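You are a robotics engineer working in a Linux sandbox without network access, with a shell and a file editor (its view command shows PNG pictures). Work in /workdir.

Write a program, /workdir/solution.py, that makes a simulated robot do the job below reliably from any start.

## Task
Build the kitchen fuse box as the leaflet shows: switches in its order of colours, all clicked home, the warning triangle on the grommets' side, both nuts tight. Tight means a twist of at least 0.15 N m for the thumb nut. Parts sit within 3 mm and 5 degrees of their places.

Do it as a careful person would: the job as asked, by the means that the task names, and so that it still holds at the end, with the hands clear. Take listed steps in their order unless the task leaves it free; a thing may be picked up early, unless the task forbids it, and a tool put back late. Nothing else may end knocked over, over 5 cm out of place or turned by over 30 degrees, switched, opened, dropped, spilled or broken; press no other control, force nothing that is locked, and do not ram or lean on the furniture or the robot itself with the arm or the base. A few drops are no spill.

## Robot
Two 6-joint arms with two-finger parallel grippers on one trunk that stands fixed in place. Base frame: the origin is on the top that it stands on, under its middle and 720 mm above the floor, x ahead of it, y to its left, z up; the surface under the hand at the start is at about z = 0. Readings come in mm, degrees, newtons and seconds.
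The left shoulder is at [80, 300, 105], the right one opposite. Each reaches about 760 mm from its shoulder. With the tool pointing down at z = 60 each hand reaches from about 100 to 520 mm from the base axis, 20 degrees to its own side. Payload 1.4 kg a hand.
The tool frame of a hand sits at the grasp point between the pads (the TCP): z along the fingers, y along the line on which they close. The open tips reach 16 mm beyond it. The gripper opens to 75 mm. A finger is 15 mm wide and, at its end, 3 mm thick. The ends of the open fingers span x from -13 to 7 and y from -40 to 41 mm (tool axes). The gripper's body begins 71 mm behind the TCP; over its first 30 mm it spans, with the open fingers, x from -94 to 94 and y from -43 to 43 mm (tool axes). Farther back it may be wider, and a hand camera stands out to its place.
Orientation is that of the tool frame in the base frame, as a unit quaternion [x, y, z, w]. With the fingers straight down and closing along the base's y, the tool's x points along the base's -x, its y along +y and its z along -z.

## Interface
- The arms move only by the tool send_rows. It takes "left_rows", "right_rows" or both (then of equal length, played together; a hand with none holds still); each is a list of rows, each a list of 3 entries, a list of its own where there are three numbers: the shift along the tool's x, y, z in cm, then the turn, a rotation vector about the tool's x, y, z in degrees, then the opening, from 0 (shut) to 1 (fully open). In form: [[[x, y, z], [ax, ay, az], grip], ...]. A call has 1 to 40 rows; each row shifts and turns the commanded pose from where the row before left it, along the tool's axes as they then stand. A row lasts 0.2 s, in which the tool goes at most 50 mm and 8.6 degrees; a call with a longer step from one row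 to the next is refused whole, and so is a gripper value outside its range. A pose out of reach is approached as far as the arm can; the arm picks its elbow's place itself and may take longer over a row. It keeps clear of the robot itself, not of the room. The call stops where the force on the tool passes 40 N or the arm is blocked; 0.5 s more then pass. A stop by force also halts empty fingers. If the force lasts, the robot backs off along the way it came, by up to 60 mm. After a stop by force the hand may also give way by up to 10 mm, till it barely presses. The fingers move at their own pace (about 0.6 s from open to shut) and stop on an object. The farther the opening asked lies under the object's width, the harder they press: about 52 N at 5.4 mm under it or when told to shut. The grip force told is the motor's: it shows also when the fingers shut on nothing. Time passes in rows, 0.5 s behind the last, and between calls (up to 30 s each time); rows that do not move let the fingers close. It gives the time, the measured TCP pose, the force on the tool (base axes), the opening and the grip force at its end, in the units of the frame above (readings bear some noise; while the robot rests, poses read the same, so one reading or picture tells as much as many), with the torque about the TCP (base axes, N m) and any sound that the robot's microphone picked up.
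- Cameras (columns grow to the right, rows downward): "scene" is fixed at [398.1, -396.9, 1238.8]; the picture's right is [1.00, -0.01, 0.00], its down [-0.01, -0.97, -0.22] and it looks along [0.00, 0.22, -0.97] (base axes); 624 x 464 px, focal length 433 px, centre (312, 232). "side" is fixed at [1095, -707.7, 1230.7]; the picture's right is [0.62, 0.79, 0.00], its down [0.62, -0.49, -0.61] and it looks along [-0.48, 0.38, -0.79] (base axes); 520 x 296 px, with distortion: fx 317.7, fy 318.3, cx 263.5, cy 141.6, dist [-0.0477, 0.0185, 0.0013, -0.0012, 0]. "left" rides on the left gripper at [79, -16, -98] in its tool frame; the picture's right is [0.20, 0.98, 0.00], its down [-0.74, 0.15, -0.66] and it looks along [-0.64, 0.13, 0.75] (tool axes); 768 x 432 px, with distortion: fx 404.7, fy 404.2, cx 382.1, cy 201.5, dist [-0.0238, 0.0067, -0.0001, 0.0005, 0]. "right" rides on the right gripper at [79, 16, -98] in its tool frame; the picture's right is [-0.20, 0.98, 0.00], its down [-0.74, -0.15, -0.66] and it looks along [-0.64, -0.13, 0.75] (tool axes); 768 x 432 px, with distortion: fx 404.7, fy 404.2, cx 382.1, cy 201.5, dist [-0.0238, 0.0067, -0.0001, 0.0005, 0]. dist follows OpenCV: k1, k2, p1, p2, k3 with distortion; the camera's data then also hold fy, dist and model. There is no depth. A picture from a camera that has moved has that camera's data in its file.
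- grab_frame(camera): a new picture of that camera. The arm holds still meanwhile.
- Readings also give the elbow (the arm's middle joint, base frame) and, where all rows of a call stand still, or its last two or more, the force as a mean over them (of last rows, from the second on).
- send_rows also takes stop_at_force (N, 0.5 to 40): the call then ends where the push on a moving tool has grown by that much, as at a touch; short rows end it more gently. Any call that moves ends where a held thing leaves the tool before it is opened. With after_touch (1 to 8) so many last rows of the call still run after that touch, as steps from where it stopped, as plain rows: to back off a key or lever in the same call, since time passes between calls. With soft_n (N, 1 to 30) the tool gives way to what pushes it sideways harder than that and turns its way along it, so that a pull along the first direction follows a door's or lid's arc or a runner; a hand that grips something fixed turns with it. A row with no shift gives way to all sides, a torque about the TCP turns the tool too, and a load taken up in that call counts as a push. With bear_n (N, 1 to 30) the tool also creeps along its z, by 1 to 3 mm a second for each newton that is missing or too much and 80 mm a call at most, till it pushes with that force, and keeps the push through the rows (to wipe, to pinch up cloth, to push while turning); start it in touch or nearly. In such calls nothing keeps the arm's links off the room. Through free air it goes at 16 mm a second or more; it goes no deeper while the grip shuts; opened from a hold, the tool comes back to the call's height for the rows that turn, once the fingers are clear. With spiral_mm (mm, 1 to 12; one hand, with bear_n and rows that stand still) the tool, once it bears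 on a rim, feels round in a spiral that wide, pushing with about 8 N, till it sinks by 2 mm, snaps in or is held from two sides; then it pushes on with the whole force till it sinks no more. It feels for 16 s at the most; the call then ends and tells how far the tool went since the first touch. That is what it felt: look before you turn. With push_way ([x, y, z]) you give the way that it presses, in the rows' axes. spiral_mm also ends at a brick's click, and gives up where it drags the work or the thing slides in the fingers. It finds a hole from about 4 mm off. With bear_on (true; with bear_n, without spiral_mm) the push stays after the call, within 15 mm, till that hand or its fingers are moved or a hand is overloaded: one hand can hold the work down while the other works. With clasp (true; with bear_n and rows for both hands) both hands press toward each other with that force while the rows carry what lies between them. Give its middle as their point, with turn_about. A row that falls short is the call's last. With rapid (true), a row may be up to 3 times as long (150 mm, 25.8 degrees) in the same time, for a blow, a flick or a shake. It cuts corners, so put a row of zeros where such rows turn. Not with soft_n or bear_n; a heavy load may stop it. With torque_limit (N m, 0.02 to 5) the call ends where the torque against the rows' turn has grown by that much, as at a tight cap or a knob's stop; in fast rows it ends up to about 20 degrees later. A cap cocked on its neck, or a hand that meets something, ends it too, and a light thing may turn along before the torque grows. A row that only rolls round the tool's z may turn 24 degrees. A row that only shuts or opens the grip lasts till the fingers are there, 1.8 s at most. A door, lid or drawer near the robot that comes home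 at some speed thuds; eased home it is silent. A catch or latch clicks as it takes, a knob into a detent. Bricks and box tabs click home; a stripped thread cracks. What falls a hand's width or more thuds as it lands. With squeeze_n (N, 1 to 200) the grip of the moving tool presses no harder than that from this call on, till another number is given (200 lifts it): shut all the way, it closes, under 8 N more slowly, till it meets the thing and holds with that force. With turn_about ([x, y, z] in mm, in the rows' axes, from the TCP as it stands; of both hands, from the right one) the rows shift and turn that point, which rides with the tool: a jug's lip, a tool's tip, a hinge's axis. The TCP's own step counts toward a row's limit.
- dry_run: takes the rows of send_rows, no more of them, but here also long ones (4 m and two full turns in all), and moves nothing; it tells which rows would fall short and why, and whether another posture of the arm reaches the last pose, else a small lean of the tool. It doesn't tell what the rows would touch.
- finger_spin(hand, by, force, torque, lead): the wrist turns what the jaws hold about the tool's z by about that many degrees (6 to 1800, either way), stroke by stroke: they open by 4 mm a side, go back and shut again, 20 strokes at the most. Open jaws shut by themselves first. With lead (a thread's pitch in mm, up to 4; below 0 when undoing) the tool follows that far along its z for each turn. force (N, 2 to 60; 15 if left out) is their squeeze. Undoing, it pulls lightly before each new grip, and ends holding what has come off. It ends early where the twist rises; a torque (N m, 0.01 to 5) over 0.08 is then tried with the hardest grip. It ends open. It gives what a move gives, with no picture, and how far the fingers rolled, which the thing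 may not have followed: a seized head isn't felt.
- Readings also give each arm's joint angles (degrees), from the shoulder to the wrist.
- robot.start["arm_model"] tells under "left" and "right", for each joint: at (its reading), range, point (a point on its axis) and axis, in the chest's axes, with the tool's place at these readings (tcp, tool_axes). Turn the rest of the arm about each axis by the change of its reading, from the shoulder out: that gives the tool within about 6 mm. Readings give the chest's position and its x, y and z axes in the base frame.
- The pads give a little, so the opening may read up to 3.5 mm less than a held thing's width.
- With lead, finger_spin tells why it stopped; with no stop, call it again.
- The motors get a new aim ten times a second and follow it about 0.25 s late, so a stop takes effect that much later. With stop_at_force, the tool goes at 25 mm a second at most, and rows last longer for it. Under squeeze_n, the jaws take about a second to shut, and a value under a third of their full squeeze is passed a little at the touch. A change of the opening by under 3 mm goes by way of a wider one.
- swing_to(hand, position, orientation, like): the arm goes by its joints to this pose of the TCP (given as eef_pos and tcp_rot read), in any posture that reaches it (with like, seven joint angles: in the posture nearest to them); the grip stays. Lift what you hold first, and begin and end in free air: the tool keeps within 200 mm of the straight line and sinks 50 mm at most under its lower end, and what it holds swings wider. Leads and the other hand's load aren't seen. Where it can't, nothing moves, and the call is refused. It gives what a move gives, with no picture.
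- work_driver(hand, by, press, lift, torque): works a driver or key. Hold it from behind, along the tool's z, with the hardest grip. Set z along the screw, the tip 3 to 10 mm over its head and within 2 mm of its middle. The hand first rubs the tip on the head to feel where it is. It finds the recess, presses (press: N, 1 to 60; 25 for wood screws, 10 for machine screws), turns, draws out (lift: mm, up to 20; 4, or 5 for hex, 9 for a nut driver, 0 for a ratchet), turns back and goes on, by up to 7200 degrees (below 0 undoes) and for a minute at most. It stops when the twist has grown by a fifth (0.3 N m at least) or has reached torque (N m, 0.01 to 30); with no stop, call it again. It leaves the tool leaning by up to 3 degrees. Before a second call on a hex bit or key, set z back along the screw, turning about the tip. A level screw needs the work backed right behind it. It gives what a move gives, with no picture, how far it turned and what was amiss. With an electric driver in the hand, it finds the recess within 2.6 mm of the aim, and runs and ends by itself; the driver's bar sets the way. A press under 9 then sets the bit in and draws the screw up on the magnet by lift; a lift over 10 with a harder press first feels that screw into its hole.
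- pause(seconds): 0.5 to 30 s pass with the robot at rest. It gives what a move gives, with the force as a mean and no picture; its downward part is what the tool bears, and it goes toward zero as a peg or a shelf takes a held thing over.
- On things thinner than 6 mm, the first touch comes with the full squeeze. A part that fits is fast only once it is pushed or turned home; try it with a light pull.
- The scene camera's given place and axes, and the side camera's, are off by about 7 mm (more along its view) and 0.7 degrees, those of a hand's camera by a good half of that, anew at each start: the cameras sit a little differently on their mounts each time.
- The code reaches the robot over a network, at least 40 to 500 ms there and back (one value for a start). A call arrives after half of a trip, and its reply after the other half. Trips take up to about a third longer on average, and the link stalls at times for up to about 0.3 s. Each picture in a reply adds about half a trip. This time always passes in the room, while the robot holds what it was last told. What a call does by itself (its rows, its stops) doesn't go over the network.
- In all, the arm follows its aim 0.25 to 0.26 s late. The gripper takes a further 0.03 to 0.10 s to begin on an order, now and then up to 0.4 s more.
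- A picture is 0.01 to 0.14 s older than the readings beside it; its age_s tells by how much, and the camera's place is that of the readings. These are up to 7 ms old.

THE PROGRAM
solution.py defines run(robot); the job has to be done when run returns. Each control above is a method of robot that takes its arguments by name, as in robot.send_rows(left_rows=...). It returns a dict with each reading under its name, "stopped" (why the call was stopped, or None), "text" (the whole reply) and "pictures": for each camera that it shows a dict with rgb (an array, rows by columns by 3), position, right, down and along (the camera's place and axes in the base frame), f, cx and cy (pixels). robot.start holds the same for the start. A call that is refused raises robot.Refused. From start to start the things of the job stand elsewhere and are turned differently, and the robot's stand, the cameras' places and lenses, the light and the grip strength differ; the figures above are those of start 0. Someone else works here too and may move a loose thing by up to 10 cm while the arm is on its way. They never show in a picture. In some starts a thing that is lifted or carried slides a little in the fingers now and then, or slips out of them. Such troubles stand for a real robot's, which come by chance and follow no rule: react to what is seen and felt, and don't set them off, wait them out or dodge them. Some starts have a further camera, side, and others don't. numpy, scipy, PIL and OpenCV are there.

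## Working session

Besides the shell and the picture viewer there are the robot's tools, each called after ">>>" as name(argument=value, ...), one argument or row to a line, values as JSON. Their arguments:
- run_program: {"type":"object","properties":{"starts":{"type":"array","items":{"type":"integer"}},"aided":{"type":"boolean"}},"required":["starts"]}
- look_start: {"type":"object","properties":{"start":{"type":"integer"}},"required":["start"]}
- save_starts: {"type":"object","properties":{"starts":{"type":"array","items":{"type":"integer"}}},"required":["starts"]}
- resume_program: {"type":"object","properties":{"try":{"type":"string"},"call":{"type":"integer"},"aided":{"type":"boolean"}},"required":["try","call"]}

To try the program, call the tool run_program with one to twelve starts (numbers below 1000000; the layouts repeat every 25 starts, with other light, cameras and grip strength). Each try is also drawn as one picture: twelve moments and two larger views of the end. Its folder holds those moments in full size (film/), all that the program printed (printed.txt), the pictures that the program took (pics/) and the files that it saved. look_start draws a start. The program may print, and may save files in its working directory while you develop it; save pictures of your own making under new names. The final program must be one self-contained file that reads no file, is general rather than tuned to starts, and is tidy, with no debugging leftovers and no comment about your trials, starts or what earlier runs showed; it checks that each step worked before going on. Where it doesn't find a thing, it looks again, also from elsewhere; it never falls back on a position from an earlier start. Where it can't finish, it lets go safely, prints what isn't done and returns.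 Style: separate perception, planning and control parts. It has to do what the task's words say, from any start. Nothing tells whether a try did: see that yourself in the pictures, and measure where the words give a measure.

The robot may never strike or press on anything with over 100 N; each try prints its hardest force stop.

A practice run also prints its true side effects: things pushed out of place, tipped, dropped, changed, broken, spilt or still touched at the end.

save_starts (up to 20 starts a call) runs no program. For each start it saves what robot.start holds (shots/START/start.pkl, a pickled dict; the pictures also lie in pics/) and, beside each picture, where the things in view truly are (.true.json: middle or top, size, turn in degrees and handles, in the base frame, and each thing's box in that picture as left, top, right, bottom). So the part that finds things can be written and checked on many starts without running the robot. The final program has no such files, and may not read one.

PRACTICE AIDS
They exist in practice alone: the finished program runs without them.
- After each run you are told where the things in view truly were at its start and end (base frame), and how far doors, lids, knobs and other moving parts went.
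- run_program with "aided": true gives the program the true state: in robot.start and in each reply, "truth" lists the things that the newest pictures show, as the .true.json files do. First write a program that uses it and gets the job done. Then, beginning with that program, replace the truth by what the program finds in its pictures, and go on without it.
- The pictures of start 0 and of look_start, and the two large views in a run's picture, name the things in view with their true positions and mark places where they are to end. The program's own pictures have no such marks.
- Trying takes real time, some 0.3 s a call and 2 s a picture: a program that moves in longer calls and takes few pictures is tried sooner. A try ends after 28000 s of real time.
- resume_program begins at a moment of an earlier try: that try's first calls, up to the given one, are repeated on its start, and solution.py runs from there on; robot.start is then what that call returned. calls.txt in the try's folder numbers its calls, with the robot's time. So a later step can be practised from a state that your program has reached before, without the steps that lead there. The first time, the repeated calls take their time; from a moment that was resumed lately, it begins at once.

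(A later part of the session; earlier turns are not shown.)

```bash
cd /workdir; cat src/70_job.py
```

```text
# ======================================================================================================
# The job
# ======================================================================================================


class Job:
    """Finds the box and the parts, then fills the seats in the leaflet's order."""

    PATIENCE = 14

    def __init__(self, robot):
        self.seats = leaflet_seats()
        self.kinds = list(dict.fromkeys(seat.kind for seat in self.seats))
        self.world = World(robot, self.kinds + [kind.holder for kind in self.kinds if kind.holder])
        self.workers = {hand: Worker(self.world, hand) for hand in self.world.hands}
        self.active = self.workers[self.world.hands[0]]
        self.overhead = [name for name in ('scene', 'side') if name in robot.start['pictures']]
        self.done, self.failed, self.failed_views, self.presses = [], [], [], 0

    def worker(self, hand):
        """The worker for a hand, with the other arm out of its way."""
        if self.active.hand is not hand:
            self.active.park()
            self.active = self.workers[hand]
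        return self.active

    def worker_near(self, point):
        """The worker whose arm stands nearer to a point, with some liking for the one at work."""
        return self.worker(min(self.workers, key=lambda hand: np.linalg.norm(hand.model.base - point) - 150 * (hand is self.active.hand)))

    # Finding things

    def overviews(self):
        """Views of the middle of the table: from the fixed cameras, then from each hand."""
        for name in self.overhead:
            yield self.world.view(name)
        for hand, y in itertools.product(self.workers, (0, 150, -150)):
            self.worker(hand).face(np.array([[330.0, y, 20]]), 400)
            yield self.world.look(hand)

    def locate_box(self):
        for view in self.overviews():
            pose = find_box(view, view.arms + self.world.fixtures)
            if pose is not None:
                self.world.box = Piece(self.world.belief, base_shape(), pose, on_table(pose, 30, 5))
                return self.world.refine(view, self.world.box)
        raise Trouble('the box is not to be seen')

    def survey(self, kinds, looks):
        """Looks over the table till all parts of the kinds are found and proven, or the looks are used up."""
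        ground, near = Ground(self.world), self.world.lost_at
        ground.take_in(self.world.view('scene'))
        for _ in range(looks):
            if not self.world.missing(kinds) and all(part.proven for part in self.world.loose() if part.kind in kinds):
                break
            points = ground.next_target(near)
            near = points.mean(0)
            try:
                worker = self.worker_near(near)
                worker.narrow()
                worker.face(points, 320, used=[view.pose[:3, 3] for view in ground.views])
            except Trouble:
                self.active.recover()
            view = self.active.look()
            Review(self.world, view, ground.views)
            ground.take_in(view)
        return ground

    def prepare(self):
        self.world.fences = [UNSURVEYED]
        for worker in self.workers.values():
            worker.park()
        self.locate_box()
        for hand in self.workers:
            self.worker(hand).calibrate()
        self.active.park()
        view = self.world.view('scene')
        self.world.refine(view, self.world.box)
        self.world.scenery = find_stands(view, self.world.box.pose, view.arms + self.world.things())
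        self.world.fences = self.survey(self.kinds, 36).fences()

    # Bringing parts to their seats

    def transfer(self, part):
        seat = next(seat for seat in self.seats if seat.kind is part.kind and not seat.part)
        return Transfer(self.world.hands, self.world.space(part), self.world.box.pose, seat, [move for move in self.failed if move.grasp in part.kind.grasps])

    def way_clearing(self, part):
        """A neighbour without which a part could be taken, and the move that puts that neighbour aside."""
        others = [other for other in self.world.loose() if other is not part and other.kind.grasps]
        for other in sorted(others, key=lambda other: np.linalg.norm(other.middle - part.middle))[:4]:
            transfer = self.transfer(part)
            transfer.space = self.world.space(part, other)
            move = transfer.first_move(part.pose) and self.transfer(other).aside_move(other.pose, part.middle)
            if move:
                return move, other
        raise Trouble(f'there is no way to take the {part.kind.name}')

    def next_move(self, seat):
        """The best move toward filling a seat, and the part that it is for."""
        if self.world.missing(self.kinds):
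            self.survey(self.kinds, 5 if self.world.loose(seat.kind) else 20)
        parts = self.world.loose(seat.kind)
        if not parts:
            raise Trouble(f'the {seat.kind.name} is not to be found')
        options = [option for option in ((self.transfer(part).first_move(part.pose), part) for part in parts) if option[0]]
        return min(options, key=lambda option: option[0].cost) if options else self.way_clearing(parts[0])

    def bring(self, seat):
        """Makes one move with the part in hand, or else with the part that is to be taken next."""
        worker = self.active
        if worker.load:
            move = self.transfer(worker.load).onward_move(worker.hand, worker.grasp, False)
            if move is None:
                raise Trouble(f'there is no place to set the {worker.load.kind.name} down')
        else:
            move, part = self.next_move(seat)
            worker = self.worker(move.hand)
        try:
            if not worker.load:
                worker.take(part, move.grasp, self.failed_views)
            if move.way == 'seat':
                worker.insert(seat, move.target)
            else:
                (worker.drag if move.way == 'drag' else worker.set_down)(move.target)
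        except Trouble:
            self.failed.append(move)
            self.failed_views.append(worker.hand.camera.pose[:3, 3])
            raise

    def press(self, seat):
        spot = apply(seat.part.pose, seat.spot)
        for hand in sorted(self.workers, key=lambda hand: hand is not self.active.hand):
            attitude = pressing_attitude(hand, self.world.space(), spot)
            if attitude is not None:
                self.presses += 1
                return self.worker(hand).press(seat, attitude)
        raise Trouble(f'the {seat.kind.name} cannot be pressed on')

    def secure(self, seat):
        """Checks the part in a seat and presses or turns it home, or gives it up; tells whether it sits as it should."""
        part, miss = seat.part, self.active.inspect(seat)
        if miss is None and not seat.home:
            seat.part = None
            self.world.forget(part)
            raise Trouble(f'the {seat.kind.name} is not seen in its seat')
        if seat.home:
            return True
        if np.linalg.norm(miss[:2]) > 3 or miss[2] > seat.catch + 1.5 or np.degrees(np.linalg.norm(miss[3:])) > 8 or self.presses > 2:
            seat.part, self.presses = None, 0
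            self.world.take_out(part)
            raise Trouble(f'the {seat.kind.name} sits badly')
        if seat.way == 'screw':
            hand, grasp = turning_hold(self.world.hands, self.world.space(part), seat.kind, self.world.box.pose @ seat.pose)
            self.worker(hand).tighten(seat, grasp)
        elif miss[2] > 2 or seat.way == 'click' and self.presses < 2:
            self.press(seat)
        else:
            return True
        return False

    def recover(self, seat):
        """Frees the hand; a part that it has lost is looked for in its seat if it was close to that, or else on the table."""
        lost = self.active.recover()
        if lost and lost.kind is seat.kind and np.linalg.norm(seat.miss(inverse(self.world.box.pose) @ lost.pose)[:3]) < 15:
            self.world.put_in(lost)
            seat.part = lost
        elif lost:
            self.world.forget(lost)

    def fill(self, seat):
        self.failed, self.failed_views, self.presses = [], [], 0
        for _ in range(self.PATIENCE):
            try:
                if not seat.part:
                    self.bring(seat)
                elif self.secure(seat):
                    return self.done.append(seat)
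            except Trouble as trouble:
                print(f'Trying again, as {trouble}.')
                self.recover(seat)
        raise Trouble(f'the {seat.kind.name} could not be fitted')

    def finish(self):
        """Sets down what is still held, takes the hands clear and tells what is not done."""
        for _ in range(3):
            try:
                if self.active.load:
                    self.bring(None)
                self.active.park()
                break
            except Trouble:
                self.active.recover()
        undone = [seat.kind.name for seat in self.seats if seat not in self.done]
        print('Not done: ' + ', '.join(undone) + '.' if undone else 'The fuse box is built.')


def run(robot):
    job = Job(robot)
    try:
        job.prepare()
        for seat in job.seats:
            job.fill(seat)
    except Trouble as trouble:
        print(f'Stopped, as {trouble}.')
    job.finish()
```

```bash
cd /workdir; cat src/60_skills.py
```

```text
# ======================================================================================================
# Control: skills of one hand
# ======================================================================================================


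class Worker:
    """One arm that looks, takes, carries and fits parts."""

    PROBES = ((0, 0), (0, 0), (0.8, 0.6), (-0.8, -0.6), (0.6, -0.9), (-0.6, 0.9))
    RUNNING_SQUEEZE = 15
    RUNNING_TWIST = 0.11
    TIGHT_TWIST = 0.22

    def __init__(self, world, hand):
        self.world, self.hand, self.arm = world, hand, Arm(world.robot, hand)
        self.load, self.grasp = None, None

    # Going and looking

    def travel(self, goals):
        """Goes by a free path to the first of the postures to which there is one."""
        opening = round(self.grasp.width if self.load else self.arm.grip * FULL_OPENING)
        balls = hand_hull(opening, 6)
        if self.load:
            balls = np.vstack([balls, skin_balls(self.load.shape, self.load.local)])
        for goal in [goal for goal in goals if goal is not None][:3]:
            path = find_path(self.hand, self.world.space(self.load), balls, opening, goal)
            if path is not None:
                self.arm.follow(path)
                return self.arm.regain_aim()
        raise Trouble('there is no free path')

    def park(self):
        goals = [PARKED + [more, 0, 0, 0, 0, 0] for more in (0, 15, -15)]
        if min(np.abs(goal - self.hand.joints).max() for goal in goals) > 5:
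            self.travel(goals)

    def narrow(self):
        """Brings the empty fingers together, so that they hide less of the camera's picture."""
        if self.hand.opening > 8:
            self.arm.set_grip(5)

    def face(self, points, distance, near=None, used=()):
        """Goes to where the camera sees some points well, close to a posture and off the places used."""
        near = self.hand.joints if near is None else near
        self.travel(viewpoints(self.hand, round(self.arm.grip * FULL_OPENING), self.world.space(), self.world.things(), points, distance, near, used))

    def look(self):
        view = self.world.look(self.hand)
        self.world.refine(view, self.world.box)
        return view

    def calibrate(self):
        """Learns the joints' offsets from views of the box from three sides."""
        box, used, seen = self.world.box, [], 0
        self.narrow()
        for _ in range(7):
            self.face(upper_points(box), 300, used=used)
            view = self.world.look(self.hand)
            used.append(view.pose[:3, 3])
            guess = find_box(view, self.world.screens(box), box.pose)
            seen += guess is not None and self.world.refine(view, box, guess).good
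            if seen == 3:
                return
        raise Trouble(f'the {self.hand.side} hand does not see the box')

    def check_loose(self, part):
        """Makes sure that a loose part is about where it is thought to be, and checks on its neighbours."""
        self.world.belief.loosen(part, on_table(part.pose, 1.5, 2))
        if part not in Review(self.world, self.look()).confirmed:
            raise Trouble(f'the {part.kind.name} is not seen where it was')

    def watch(self):
        """Looks at the held part and what lies round it; tells whether the part is seen in the fingers."""
        view = self.look()
        for factor in (1, 4):
            self.world.allow_slip(self.load, factor)
            if self.world.refine(view, self.load).good:
                return True
        return False

    def inspect(self, seat):
        """Looks at a part in the box; gives the twist by which it is off its seat, or None if it is not seen there."""
        part, used = seat.part, []
        if seat.home:
            part.local = shift(*-seat.miss(part.local)[:3]) @ part.local
        for doubt in (1.5, 3, 5):
            self.world.belief.reset(part, spreads(doubt, doubt, doubt, doubt))
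            self.face(upper_points(part), 220, used=used)
            view = self.look()
            if self.world.refine(view, part).good:
                return seat.miss(part.local)
            used.append(view.pose[:3, 3])
        return None

    # Taking and leaving

    def holds(self, grasp):
        return max(grasp.width - 4.5, 1) < self.hand.opening < grasp.width + 2

    def take(self, part, grasp, failures=()):
        """Grips a loose part; it is looked at from other places than the failures'."""
        self.face(upper_points(part), 220, leaned(self.hand, part.pose @ grasp.pose @ grasp.back), failures)
        part.proven, part.first_ray = False, np.zeros(3)
        self.check_loose(part)
        spare, crowded = fingers_spare(self.world.space(part), part.pose, grasp)
        if np.isinf(crowded):
            raise Trouble(f'there is no room for the fingers at the {part.kind.name}')
        self.arm.grip = grasp.opening(spare) / FULL_OPENING
        self.travel([leaned(self.hand, part.pose @ grasp.pose @ grasp.back, 15)])
        self.check_loose(part)
        self.arm.settle(part.pose @ grasp.pose @ grasp.back, PAD, spreads(1.3, 4, 2, 2), 3)
        self.arm.straight(part.pose @ grasp.pose, 5)
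        self.arm.settle(part.pose @ grasp.pose, PAD, spreads(0.9, 1, 1.2, 1.5), 4)
        self.arm.set_grip(0)
        if not self.holds(grasp):
            self.arm.set_grip(grasp.opening(spare))
            self.arm.straight(self.hand.pose @ grasp.back, learn=False)
            self.world.belief.loosen(part, on_table(part.pose, 4, 8))
            raise Trouble(f'the fingers missed the {part.kind.name}')
        self.world.attach(part, self.hand, grasp)
        self.load, self.grasp = part, grasp

    def tool_for(self, pose):
        """The tool's pose that gives the held part a pose."""
        return pose @ inverse(self.load.local)

    def lift(self):
        """Raises the held part straight up till it is free."""
        rises = np.array([shift(z=z) for z in range(10, 71, 10)])
        room = self.world.space(self.load).clearance(rises @ self.load.pose, skin_balls(self.load.shape))
        self.arm.straight(rises[np.argmax(room > 3)] @ self.hand.pose, learn=False)

    def let_go(self, opening, way):
        """Opens the fingers a little and draws them back to a pose."""
        self.arm.set_grip(opening)
        self.load = self.grasp = None
        self.arm.straight(way, learn=False)

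    def leave(self):
        """Lets go of the held part, which rests on the table."""
        part, grasp = self.load, self.grasp
        self.world.put_down(part)
        self.let_go(grasp.opening(fingers_spare(self.world.space(part), part.pose, grasp)[0]), self.hand.pose @ grasp.back)

    def set_down(self, place):
        """Carries the held part to a place on the table and leaves it there."""
        part = self.load
        self.lift()
        self.travel([leaned(self.hand, self.tool_for(shift(z=20) @ place), 15)])
        self.watch()
        self.arm.settle(self.tool_for(LIFT @ place), part.local[:3, 3], spreads(4, 3, 1, 3), 3)
        self.arm.straight(self.tool_for(shift(z=-1) @ place), 3, False)
        self.arm.push(self.tool_for(place), 3, apply(part.local, part.shape.middle))
        self.arm.relax()
        self.leave()

    def drag(self, place):
        """Slides the held part over the table to a place and leaves it there."""
        self.arm.straight(shift(z=1) @ self.tool_for(place), 5, False)
        self.leave()

    def recover(self):
        """Frees the hand after a trouble; gives the part, if any, that has left its fingers."""
        lost = None
        if self.arm.grip == 0:
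            self.arm.set_grip(0)
            if self.load and not self.holds(self.grasp):
                lost, self.load, self.grasp = self.load, None, None
            if not self.load and self.hand.opening > 1:
                self.arm.set_grip(self.hand.opening + LOOSE)
        if not self.load and self.world.space(lost).clearance(self.hand.pose[None], hand_hull(round(self.hand.opening)))[0] < 8:
            with contextlib.suppress(Trouble):
                self.arm.straight(shift(z=20) @ self.hand.pose, learn=False)
        return lost

    # Fitting

    def height(self, seat, part):
        """How far above its seat a part is thought to be."""
        return seat.miss(inverse(self.world.box.pose) @ part.pose)[2]

    def insert(self, seat, target):
        """Carries the held part to its seat, where it is to have the target pose, and fits it."""
        def tool(offset):
            return self.tool_for(self.world.box.pose @ offset @ target)

        def check():
            if not self.watch():
                raise Trouble(f'the {part.kind.name} is not seen in the fingers')
            if seat_room(self.world.space(part), seat, tool(np.eye(4)), self.grasp.width) < -1.5:
                raise Trouble(f'the {part.kind.name} has slid too far in the fingers')

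        part = self.load
        if seat.way == 'screw':
            target = inverse(self.world.box.pose) @ self.nut_stroke(seat, inverse(part.local))[1] @ part.local
        self.lift()
        self.travel([leaned(self.hand, tool(seat.entry[0]), 15)])
        check()
        for x, y in self.PROBES:
            probe = shift(x, y)
            self.arm.straight(tool(probe @ seat.entry[-1]), 4)
            check()
            self.arm.settle(tool(probe @ seat.entry[-1]), part.local[:3, 3], spreads(0.5, 1.5, 0.7, 0.7))
            self.arm.heard = ''
            if (self.start_thread if seat.way == 'screw' else self.drive)(seat, tool(probe)):
                self.world.put_in(part)
                seat.part = part
                return self.let_go(self.grasp.opening(LOOSE + 1), shift(z=18) @ self.hand.pose)
        self.arm.straight(tool(seat.entry[0]), 4, False)
        raise Trouble(f'the {part.kind.name} does not go in')

    def bear_down(self, seat, pose, point, height, forces):
        """Pushes ever harder toward a pose of the tool, till there is a click or the height shows that it is of no use."""
        with contextlib.suppress(Trouble):
            for force in forces:
                if 'snap' in self.arm.heard or (force > 8 and (height() > seat.catch or seat.way == 'slide' and height() < 0.8)):
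                    break
                self.arm.push(shift(z=max(height(), 0) - 1) @ pose, force, point)
        self.arm.relax()
        seat.home |= 'snap' in self.arm.heard

    def drive(self, seat, tool):
        """Lowers the held part into its seat and pushes it home; tells whether it went in."""
        self.arm.straight(tool, 2.5, False)
        self.bear_down(seat, tool, self.load.local[:3, 3], lambda: self.height(seat, self.load), (4, 8, 12, 16))
        return seat.home or self.watch() and self.height(seat, self.load) < seat.catch

    def press(self, seat, attitude):
        """Presses a part that is in its seat home, with the tips of the shut fingers."""
        def tool(height):
            return shift(*apply(seat.part.pose, seat.spot) + [0, 0, height]) @ attitude @ shift(*-FINGERTIP)

        self.arm.set_grip(0)
        self.travel([leaned(self.hand, tool(14), 15)])
        self.world.refine(self.look(), seat.part)
        self.arm.settle(tool(8), FINGERTIP, spreads(1, 2, 3, 4), 4)
        self.arm.heard = ''
        self.arm.straight(tool(0), 2.5, False)
        self.bear_down(seat, tool(-1), FINGERTIP, lambda: 1.0, (4, 8, 12, 17, 23))
        self.arm.straight(tool(20), learn=False)

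    # Screwing

    def nut_stroke(self, seat, grip):
        """The tool's poses for a stroke on a nut at the height of its seat."""
        poses = stroke(self.hand, self.world.space(self.load, seat.part), self.world.box.pose @ seat.pose, grip)
        if len(poses) < 5:
            raise Trouble('there is no room to turn the nut')
        return poses

    def start_thread(self, seat, tool):
        """Sets the held nut on its stud and gives it a first turn; tells whether a light pull finds it fast."""
        nut, point = self.load, self.load.local[:3, 3]
        self.arm.straight(shift(z=5) @ tool, 2.5, False)
        self.arm.push(shift(z=self.height(seat, nut) - 1) @ tool, 3, point)
        height = self.height(seat, nut)
        if height > seat.catch:
            return False
        poses = self.nut_stroke(seat, inverse(nut.local))
        self.arm.sweep(shift(z=height - 0.5) @ poses, 3, point, 0.5)
        before = self.hand.pose
        self.arm.push(shift(z=3) @ before, -4, point)
        fast = self.hand.pose[2, 3] - before[2, 3] < 3.5
        self.arm.push(before, 0, point)
        if not fast:
            self.turn_back(shift(z=height + 3) @ poses)
        return fast

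    def turn_back(self, poses):
        """Goes to the first pose of a stroke, along it from the pose that is nearest."""
        nearest = int(np.argmin([gap(pose, self.hand.pose)[1] for pose in poses]))
        self.arm.follow(self.hand.readings_for(poses[nearest::-1]), False)
        self.arm.regain_aim()

    def tighten(self, seat, grasp):
        """Runs a nut down stroke by stroke with a light grip; once it resists, turns it slowly with the hardest grip.

        It is tight when the twist has twice in a row grown past the limit.
        """
        nut, poses, firm = seat.part, self.nut_stroke(seat, grasp.pose), 0
        self.arm.grip = NUT_OPENING / FULL_OPENING
        self.travel([leaned(self.hand, shift(z=self.height(seat, nut) + 18) @ poses[0], 15)])
        for count in range(3200 // (STROKE_STEP * len(poses)) + 8):
            if firm or count % 3 == 0:
                self.world.belief.loosen(nut, np.r_[0.3, 0.3, 1.5, 0, 0, 0])
                if not self.world.refine(self.look(), nut).good:
                    raise Trouble('the nut is not seen on its stud')
                poses = self.nut_stroke(seat, grasp.pose)
            if firm == 3:
                seat.home = True
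                return self.arm.straight(shift(z=22) @ self.hand.pose, learn=False)
            level = shift(z=max(self.height(seat, nut), 0)) @ poses
            self.arm.straight(level[0], 4, False)
            self.arm.settle(level[0], PAD, spreads(1.8, 2, 3, 6), 2)
            self.arm.set_grip(0, 200 if firm else self.RUNNING_SQUEEZE)
            if firm:
                axis = apply(self.world.box.pose, seat.pose[:3, 3])
                creep = np.array([about(axis, turn('z', -angle)) @ level[0] for angle in range(1, 4 * STROKE_STEP)])
                firm = firm + 1 if self.arm.sweep(creep, 1, PAD, self.TIGHT_TWIST) else 0
            else:
                firm = int(self.arm.sweep(level, 1, PAD, self.RUNNING_TWIST))
            self.arm.set_grip(NUT_OPENING)
            self.turn_back(shift(z=2) @ level)
        raise Trouble('the nut does not get tight')
```

```bash
cd /workdir; cat src/42_search.py; cat src/40_world.py; cat src/46_looking.py
```

```text
# ======================================================================================================
# Perception: finding things
# ======================================================================================================

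WORK_AREA = np.array([380, 680])
UNSURVEYED = Thing(Shape([block((-200, 900), both(1300), (0, 85), GREY),
                          prism('y', [(400, 85), (900, 85), (900, 190), (600, 190)], *both(1300), GREY)]), np.eye(4))


def rightness(view, shape, pose, screens):
    """How much better a shape suits a view at a pose than turned round."""
    return preference(view, Thing(shape, pose), Thing(shape, pose @ HALF_TURN), screens)


def best_fit(view, shape, candidates, screens, across):
    """The best good fit, and its pose, from candidate poses on the table; (NO_FIT, None) where there is none."""
    def fitted(pose):
        fit = align(view, Thing(shape, pose), screens, on_table(pose, across, 5, across / 2, across / 4))
        return (fit, pose @ from_twist(fit.twist)) if fit.good else (NO_FIT, None)

    fit, pose = max(map(fitted, candidates), key=lambda result: result[0].score, default=(NO_FIT, None))
    return fitted(pose @ HALF_TURN) if fit.good and rightness(view, shape, pose, screens) < 0 else (fit, pose)


def find_box(view, screens, expected=None):
    """Where the fuse box's base is in a view, anywhere before the robot or about at an expected pose; None if it isn't."""
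    if expected is None:
        centre, radius, yaws = np.array([330.0, 0]), (230, 420), range(0, 360, 10)
    else:
        centre, radius, yaws = expected[:2, 3], 90, yaw_of(expected) + np.arange(-15, 16, 5)
    shape = base_shape()
    found = template_search(view, shape, [turn('z', yaw) for yaw in yaws], centre, radius, screens)
    return best_fit(view, shape, [pose for _, pose in found], screens, 8 if expected is None else 16)[1]


def find_stands(view, box, screens):
    """The leaflet stands in a view; they face the robot."""
    stands, shape, headings = [], stand_shape(), [turn('z', yaw) for yaw in range(-110, -69, 5)]
    for _ in range(2):
        found = [(score, Thing(shape, pose)) for y in (-600, 0, 600) for score, pose in
                 template_search(view, shape, headings, box[:2, 3] + [90, y], (130, 300), screens + stands, 1)]
        score, stand = max(found, key=lambda result: result[0])
        if score < 0.5:
            break
        stand.pose = stand.pose @ from_twist(align(view, stand, screens + stands, on_table(stand.pose, 12, 3)).twist)
        stands.append(stand)
    return stands


def shown_share(view, thing, screens):
    return in_sight(view, view.pose, screens, upper_points(thing)).mean()


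def see_through(view, thing):
    """Share of a thing's place in a view that shows the bare table, though the thing should hide it."""
    offset = thing.middle - view.pose[:3, 3]
    if offset @ view.pose[:3, 2] < 0.5 * np.linalg.norm(offset):
        return 0.0
    grid = pixel_grid(view, thing, 900)
    _, colour, _, owner = cast([thing], view.pose[:3, 3], view.rays(grid))
    opaque = (owner == 0) & (colour != WOOD).any(1) & (colour != GLASS).any(1)
    columns, rows = grid.reshape(-1, 2)[opaque].astype(int).T
    return float((view.bareness[rows, columns] > 1.2 + 3 * view.focal[0] / np.linalg.norm(offset)).sum() / (opaque.sum() + 40))


class Sighting(Thing):
    """A kind of part that fits a view at a pose, where its key colour shows at a pixel."""

    def __init__(self, kind, seed, fit, pose):
        super().__init__(kind.shape, pose)
        self.kind, self.seed, self.score = kind, seed, merit(kind, pose, fit)

    def clashes(self, thing):
        return any(b.shape.distance(apply(inverse(b.pose) @ a.pose, a.shape.skin)).min() < -4 for a, b in ((self, thing), (thing, self)))


def merit(kind, pose, fit):
    """A fit's score, with some doubt about parts that would have been knocked over."""
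    return fit.score - 0.12 * (pose[2, 2] < 0.7 and not kind.holder) if fit.good else 0.0


class Review:
    """Checks the loose parts in a view, forgets those that are gone and looks for those that are missing.

    A part that fits badly or is not proven yet has to compete with all that looks alike. A new part must not stand
    where one of the witnesses, which are earlier views, shows the bare table.
    """

    STEP = 3
    RANGE = 520
    LIKELY = 1.12

    def __init__(self, world, view, witnesses=()):
        self.world, self.view, self.witnesses, self.origin = world, view, [view, *witnesses], view.pose[:3, 3]
        self.confirmed, self.doubted = [], {}
        for part in sorted(world.loose(), key=self._distance):
            self._check(part)
        self.wanted = world.missing(world.kinds) + [part.kind for part in self.doubted]
        if self.wanted:
            self._search()
        for part, score in self.doubted.items():
            part.proven |= score > 0
            part.score -= 0.2 * (score == 0 and shown_share(view, part, world.screens(part)) > 0.6)
            if part.score < self.LIKELY - 0.05:
                world.forget(part)
        self.confirmed = [part for part in self.confirmed if part in world.parts]

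    def _distance(self, thing):
        return np.linalg.norm(thing.middle - self.origin)

    def _check(self, part):
        world, view = self.world, self.view
        share = shown_share(view, part, world.screens(part))
        if share < 0.2 or self._distance(part) > self.RANGE:
            return
        fit = world.refine(view, part)
        if not fit.good and share > 0.5:
            world.belief.loosen(part, on_table(part.pose, 4, 5))
            fit = world.refine(view, part)
        if rightness(view, part.shape, part.pose, world.screens(part)) < -0.15 if fit.good else see_through(view, part) > 0.2:
            return world.forget(part)
        if fit.good:
            self.confirmed.append(part)
        score = merit(part.kind, part.pose, fit)
        anew = not part.proven and unit(part.middle - self.origin) @ part.first_ray < 0.975
        if share > 0.6:
            part.score = max(part.score, score)
            part.proven |= anew and score > 1.65
            if not fit.good or anew and not part.proven:
                self.doubted[part] = score

    def _search(self):
        view, size = self.view, self.view.size // self.STEP
        self.pixels = (np.stack(np.meshgrid(np.arange(size[0]), np.arange(size[1])), -1) + 0.5) * self.STEP - 0.5
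        self.rays = view.rays(self.pixels)
        tones = tone(cv2.resize(view.rgb, tuple(size), interpolation=cv2.INTER_AREA))
        self.likes = {colour: likeness(tones, colour) for colour in PALETTE + (PITCH_BLACK,)}
        self.best = np.max([self.likes[colour] for colour in PALETTE], 0)
        ground = view.on_level(self.pixels, 20).reshape(size[1], size[0], 3)
        distance = np.linalg.norm(ground - self.origin, axis=2)
        self.areas = (self.STEP * distance / view.focal[0]) ** 2
        self.open = (distance < self.RANGE + 60) & (np.abs(ground[..., :2] - self.world.box.pose[:2, 3]) < WORK_AREA + 50).all(2)
        self._explain(self.world.things(*self.doubted) + view.arms)
        for family in ('bright', 'dark', 'pale'):
            if any(kind.family == family for kind in self.wanted):
                for sighting in self._sightings([kind for kind in self.world.kinds if kind.family == family]):
                    self._adopt(sighting)
            self._explain([part for part, score in self.doubted.items() if part.kind.family == family and score])

    def _explain(self, things):
        covered = cast(things, self.origin, self.rays)[3].reshape(self.open.shape) >= 0
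        self.open &= cv2.dilate(covered.astype(np.uint8), np.ones((3, 3))) == 0

    def _seeds(self, kind):
        """The middles of the unexplained patches that have the kind's key colour and a likely size, largest first."""
        like = self.likes[kind.key]
        count, labels = cv2.connectedComponents((self.open & (like > 0.45) & (like > 0.7 * self.best)).astype(np.uint8))
        areas = np.bincount(labels.ravel(), self.areas.ravel())
        likely = [label for label in range(1, count) if 0.12 < areas[label] / kind.key_area < 5]
        return [self.pixels[labels == label].mean(0) for label in sorted(likely, key=lambda label: -areas[label])[:4]]

    def _sighting(self, kind, seed):
        rivals = [part for part, score in self.doubted.items() if not score or cast([part], self.origin, self.view.rays(seed))[3][0] == 0]
        screens, found = self.world.screens(*rivals), []
        for rest in kind.rests:
            anchor = apply(rest, kind.key_point)
            yaws = range(0, 360 // len(kind.twins) if rest is kind.rests[0] else 360, 12)
            found += template_search(self.view, kind.shape, [turn('z', yaw) @ shift(*-anchor[:2]) @ rest for yaw in yaws],
                                     self.view.on_level(seed, anchor[2])[0, :2], 24, screens, 2)
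        found = [(score, pose) for score, pose in sorted(found, key=lambda result: -result[0])
                 if score > 0.3 and self._possible(Thing(kind.shape, pose), screens, 0.25)]
        fit, pose = best_fit(self.view, kind.shape, [pose for score, pose in found[:3] if score > 0.75 * found[0][0]], screens, 4)
        sighting = fit.good and Sighting(kind, seed, fit, pose)
        return sighting if sighting and sighting.score > self.LIKELY and self._possible(Thing(kind.shape, kind.laid(pose)), screens, 0.12) else None

    def _possible(self, thing, screens, tolerance):
        return ((np.abs(thing.middle - self.world.box.middle)[:2] < WORK_AREA).all() and shown_share(self.view, thing, screens) > 0.45
                and all(see_through(witness, thing) < tolerance for witness in self.witnesses))

    def _sightings(self, rivals):
        """Sightings of the wanted kinds among some rivals, and of the other rivals at the same places; the best first."""
        found = []
        for kind in sorted(rivals, key=lambda kind: kind not in self.wanted):
            for seed in self._seeds(kind):
                near = [other for other in found if np.linalg.norm(other.seed - seed) * self._distance(other) < 22 * self.view.focal[0]]
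                if (near or kind in self.wanted) and not any(other.kind is kind and other.score > 1.45 for other in near):
                    found += filter(None, [self._sighting(kind, seed)])
        return sorted(found, key=lambda sighting: -sighting.score)

    def _adopt(self, sighting):
        """Adds a part for a sighting, in the place of less likely ones if need be."""
        world, kind = self.world, sighting.kind
        losers = [part for part in self.doubted if sighting.clashes(part)]
        if any(self.doubted[part] > sighting.score - 0.06 for part in losers) or any(map(sighting.clashes, world.things(*self.doubted))):
            return
        if not world.missing([kind]) and not any(part.kind is kind for part in losers):
            losers += sorted(world.loose(kind), key=lambda part: part.score)[:1]
            if not losers or losers[-1].kind is not kind or losers[-1].score > sighting.score - 0.06:
                return
        for part in losers:
            world.forget(part)
            self.doubted.pop(part, None)
        part = world.add(kind, kind.laid(sighting.pose), 10, sighting.score, unit(sighting.middle - self.origin))
        if not world.refine(self.view, part, sighting.pose).good:
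            return world.forget(part)
        self._explain([part])
        if kind.holder and part.pose[2, 2] > 0.9 and world.missing([kind.holder]):
            world.add(kind.holder, kind.holder.laid(part.pose), 3, part.score, part.first_ray)


class Ground:
    """What a series of views has shown of the table, cell by cell."""

    PITCH = 10

    def __init__(self, world):
        self.world = world
        xs, ys = (middle + np.arange(-half, half + 1, self.PITCH) for middle, half in zip(world.box.middle, WORK_AREA))
        self.cells = np.stack(np.meshgrid(xs, ys, [0]), -1)[:, :, 0]
        self.bare, self.pale = np.zeros((2,) + self.cells.shape[:2], bool)
        self.looks, self.views = 2.0 * self._under([fence for fence in world.fences if fence is not UNSURVEYED]), {}

    def _under(self, things):
        covered = np.zeros(self.bare.shape, np.uint8)
        for thing in things:
            corners = (apply(thing.pose, thing.shape.corners) - self.cells[0, 0])[:, :2] / self.PITCH
            cv2.fillConvexPoly(covered, cv2.convexHull(np.rint(corners).astype(np.int32)), 1)
        return cv2.dilate(covered, np.ones((3, 3))) > 0

    def _hidden(self, things, origin, which):
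        hidden = np.zeros(which.shape, bool)
        hidden[which] = cast(things, origin, unit(self.cells[which] - origin))[3] >= 0
        return hidden

    def take_in(self, view):
        origin, pixels = view.pose[:3, 3], view.project(self.cells)
        distance = np.linalg.norm(self.cells - origin, axis=2)
        shown = view.inside(pixels) & ((self.cells - origin) @ view.pose[:3, 2] > 0.3 * distance) & (origin[2] > 0.3 * distance)
        shown &= ~self._hidden(view.arms, origin, shown)
        self.bare |= shown & (cv2.remap(view.bareness, pixels.astype(np.float32), None, cv2.INTER_NEAREST) > 4 * view.focal[0] / distance)
        self.pale |= shown & (likeness(tone(view.sample(pixels)), WHITE) > 0.6)
        self.looks += shown & (distance < Review.RANGE - 60)
        self.views[view] = shown

    def _foreign(self):
        """The cells at which something showed that is neither the table nor a known thing, and those under known things."""
        things = self.world.things()
        foreign, taken = np.zeros(self.bare.shape, bool), self._under(things)
        for view, shown in self.views.items():
            asked = shown & ~self.bare & ~taken & ~foreign
            foreign |= asked & ~self._hidden(things, view.pose[:3, 3], asked)
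        return foreign, taken

    def next_target(self, near):
        """Points where a look is most likely to find something, with a liking for those close to a point."""
        foreign, taken = self._foreign()
        doubt = np.where(self.bare, 0.004, np.where(foreign, 1, 0.15)) * ~taken * 0.25 ** self.looks
        doubt = np.maximum(doubt, self._under([part for part in self.world.loose() if not part.proven]) * 0.5 ** self.looks)
        doubt /= 1 + (np.abs(self.cells[..., 1] - self.world.box.pose[1, 3]) / 560) ** 16
        chances = np.sqrt(cv2.GaussianBlur(doubt, (0, 0), 5)) / (1 + np.linalg.norm(self.cells - near, axis=2) / 400)
        around = np.linalg.norm(self.cells - self.cells.reshape(-1, 3)[chances.argmax()], axis=2)
        self.looks += 0.7 * (around < 80)
        weights = (doubt * np.exp(-(around / 110) ** 2)).ravel() + 1e-30
        return self.cells.reshape(-1, 3)[np.random.default_rng(0).choice(len(weights), 30, p=weights / weights.sum())] + [0, 0, 15]

    def fences(self):
        """Blocks over foreign things, high ones over pale things, and beyond the ground that was surveyed."""
        foreign = cv2.morphologyEx(self._foreign()[0].astype(np.uint8), cv2.MORPH_OPEN, np.ones((3, 3))) > 0
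        tall = cv2.morphologyEx((foreign & self.pale).astype(np.uint8), cv2.MORPH_OPEN, np.ones((5, 5))) > 0
        blocks = [block((-200, 900), (side * WORK_AREA[1], side * 1300) + self.world.box.pose[1, [3, 3]], (0, 130), GREY) for side in (-1, 1)]
        for mask, height in ((foreign, 28), (tall, 150)):
            for column in range(0, mask.shape[1], 3):
                ends = np.flatnonzero(np.diff(np.r_[0, mask[:, column:column + 3].any(1), 0])).reshape(-1, 2)
                xs = self.cells[0, column, 0] + np.array([-0.5, 2.5]) * self.PITCH
                blocks += [block(xs, self.cells[0, 0, 1] + (run - 0.5) * self.PITCH, (0, height), GREY) for run in ends]
        return [Thing(Shape([solid]), np.eye(4)) for solid in blocks]

# ======================================================================================================
# Perception: what is where
# ======================================================================================================


def on_table(pose, across, yaw, up=0.2, tilt=0.2):
    """Covariance for a thing that rests on the table at about a pose."""
    return covariance(spreads(across, up, tilt, yaw), inverse(pose) @ shift(*pose[:3, 3]))


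class Piece(Link):
    """A thing whose pose is estimated.

    A part of the kit has a kind and a score for how well it has fitted; it is proven once it has been confirmed
    along another ray than the first.
    """

    def __init__(self, belief, shape, pose, spread, kind=None):
        super().__init__(belief, pose, spread)
        self.shape, self.kind, self.score, self.first_ray, self.proven = shape, kind, 0.0, None, False

    @property
    def middle(self):
        return apply(self.pose, self.shape.middle)


class World:
    """The estimates of the hands, the box, the parts and what else stands on the table.

    Fences stand for ground that has not been surveyed: they are kept clear of, but hide nothing.
    """

    NOISE = np.diag(spreads(0.1, 0.1, 0.05, 0.05) ** 2)
    SLIP = np.r_[1, 0.15, 1, np.radians([0.5, 2.5, 0.5])]

    def __init__(self, robot, kinds):
        self.robot, self.kinds, self.belief = robot, kinds, Belief()
        self.hands = [Hand(self.belief, robot.start, side) for side in ('left', 'right')]
        self.cameras, self.gains = {hand.side: hand.camera for hand in self.hands}, {}
        self.box, self.parts, self.scenery, self.fences, self.lost_at = None, [], [], [], np.array([300.0, 0, 0])
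        plate = Shape([block(both(36), both(100), (0, 20), BLACK), cylinder((0, 0), 26, (20, 120), BLACK)])
        self.fixtures = [rod(np.zeros(3), np.array([0, 0, 900.0]), 16), rod(np.zeros(3), np.array([0, 0, 45.0]), 45)]
        self.fixtures += [Thing(plate, shift(*hand.model.base)) for hand in self.hands]

    def things(self, *left_out):
        pieces = [piece for piece in [self.box] + self.parts if piece is not None and piece not in left_out]
        return [Thing(piece.shape, piece.pose) for piece in pieces] + self.scenery + self.fixtures

    def screens(self, *left_out):
        """All that may hide a thing from a hand's camera."""
        return [Thing(hand.shape, hand.pose) for hand in self.hands] + self.things(*left_out)

    def space(self, *left_out):
        return Space(self.things(*left_out) + self.fences)

    def view(self, name):
        """A new view from a camera; one that stands fixed is at first taken to be about where its picture says."""
        view = View(self.robot.grab_frame(camera=name)['pictures'][name], self.gains.get(name))
        if name not in self.cameras:
            self.cameras[name] = Link(self.belief, view.pose, spreads(7, 10, 0.7, 0.7))
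        view.camera = self.cameras[name]
        view.arms = [part for hand in self.hands for part in hand.body]
        view.pose, self.gains[name] = view.camera.pose, view.gains
        return view

    def look(self, hand):
        """A new view from a hand's camera; the fingers in it tell how the camera sits."""
        view = self.view(hand.side)
        terms = carried([(hand.camera, np.eye(6))], inverse(hand.camera.local), -1)
        prior = self.belief.spread(terms) + 4 * self.NOISE
        held = [Thing(part.shape, part.pose) for part in self.parts if part.parent is hand]
        fit = align(view, Thing(hand.shape, hand.pose), held, prior)
        if fit.good:
            self.belief.update(terms, prior, fit)
        view.pose = hand.camera.pose
        return view

    def refine(self, view, piece, guess=None):
        """Fits a piece to a view, beginning at a guessed pose if there is one, and takes the fit in if it is good."""
        terms = piece.terms() + carried(view.camera.terms(), inverse(view.pose) @ piece.pose, -1)
        prior = self.belief.spread(terms) + self.NOISE
        twist = np.zeros(6) if guess is None else to_twist(inverse(piece.pose) @ guess)
        fit = align(view, Thing(piece.shape, piece.pose), self.screens(piece), prior, twist)
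        if fit.good:
            self.belief.update(terms, prior, fit)
            view.pose = view.camera.pose
        return fit

    def add(self, kind, pose, doubt, score, ray):
        part = Piece(self.belief, kind.shape, pose, on_table(pose, doubt, doubt), kind)
        part.score, part.first_ray = score, ray
        self.parts.append(part)
        return part

    def forget(self, part):
        self.lost_at = part.middle
        self.parts.remove(part)
        self.belief.remove(part)

    def loose(self, kind=None):
        """The parts that are neither held nor in their seats, of one kind or of all."""
        return [part for part in self.parts if part.parent is None and kind in (None, part.kind)]

    def missing(self, kinds):
        return [kind for kind in kinds if sum(part.kind is kind for part in self.parts) < kind.count]

    def attach(self, part, hand, grasp):
        """The fingers have shut on a part, which centres it and turns it square between them."""
        miss = to_twist(inverse(part.pose @ grasp.pose) @ hand.pose) * [1, 0, 1, 0, 1, 0]
        part.parent, part.local = hand, inverse(grasp.pose @ from_twist(miss))
        self.belief.reset(part, covariance(self.SLIP + [0, 0.2, 0, 0.005, 0, 0.005], inverse(part.local) @ shift(*PAD)))

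    def allow_slip(self, part, factor=1.0):
        self.belief.loosen(part, covariance(self.SLIP * factor, inverse(part.local) @ shift(*PAD)))

    def put_down(self, part):
        """A held part now rests on the table, in the way that is nearest to its pose."""
        part.local, part.parent = part.kind.laid(part.pose), None
        self.belief.reset(part, on_table(part.local, 3, 4))

    def take_out(self, part):
        """A part in the box is no longer counted as sitting in its seat."""
        part.local, part.parent = part.pose, None
        self.belief.reset(part, spreads(2, 2, 3, 3))

    def put_in(self, part):
        """A held part now sits in the box."""
        part.parent, part.local = self.box, inverse(self.box.pose) @ part.pose
        self.belief.reset(part, spreads(1.2, 1.2, 1, 1))

# ======================================================================================================
# Planning: where to look from
# ======================================================================================================

GAZES = unit([[0, -0.22, 1], [-0.5, -0.2, 1], [0.5, -0.2, 1]])
ATTITUDES = np.array([turn('z', heading) @ turn('y', pitch) @ turn('x', roll) @ DOWN for heading in range(0, 360, 20)
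                      for pitch in range(-60, 49, 12) for roll in (-24, -12, 0, 12, 24)])


def viewpoints(hand, opening, space, things, points, distance, near, used=(), headroom=85):
    """Postures, best first, from which the hand's camera sees the points from about a distance.

    They lie close to a given posture, keep the fingers high and keep the camera off the places that were used.
    """
    attitude, gaze, factors = (a.ravel() for a in np.meshgrid(range(len(ATTITUDES)), range(len(GAZES)), [0.7, 0.85, 1, 1.2, 1.5, 2]))
    cameras = (ATTITUDES @ hand.camera.local)[attitude]
    rays = np.einsum('nij,nj->ni', cameras[:, :3, :3], GAZES[gaze])
    cameras[:, :3, 3] = points.mean(0) - rays * (distance * factors)[:, None]
    tools = cameras @ inverse(hand.camera.local)
    costs = strain(hand, tools, opening) + 4 * np.abs(np.log(factors)) + 1.5 * (gaze > 0) + 5 * (1 + rays[:, 2]) + 9 * np.maximum(rays[:, 2] + 0.75, 0)
    costs += (np.maximum(headroom + 16 - tools[:, 2, 3], 0) / 15) ** 2
    for place in used:
        costs += 8 * np.exp(-(np.linalg.norm(cameras[:, :3, 3] - place, axis=1) / 130) ** 2)
    alive = np.flatnonzero(np.isfinite(costs))
    joints = hand.readings_for(tools[alive])
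    costs = costs[alive] + swept(hand, joints, near) / 130
    order = np.argsort(costs)[:500]
    costs[order] += crowding(space.clearance(tools[alive[order]], hand_hull(opening, 8)) - 10, 18)
    options = []
    for index in sorted(order, key=costs.__getitem__)[:50]:
        if np.isinf(costs[index]) or (options and costs[index] > min(options)[0] + 1.5):
            break
        screens = things + [Thing(hand_shape(opening), tools[alive[index]])] + hand.links(joints[index])
        hidden = 1 - in_sight(hand.lens, cameras[alive[index]], screens, points).mean()
        options.append((costs[index] + 9 * hidden, index))
    return [joints[index] for _, index in sorted(options)]
```

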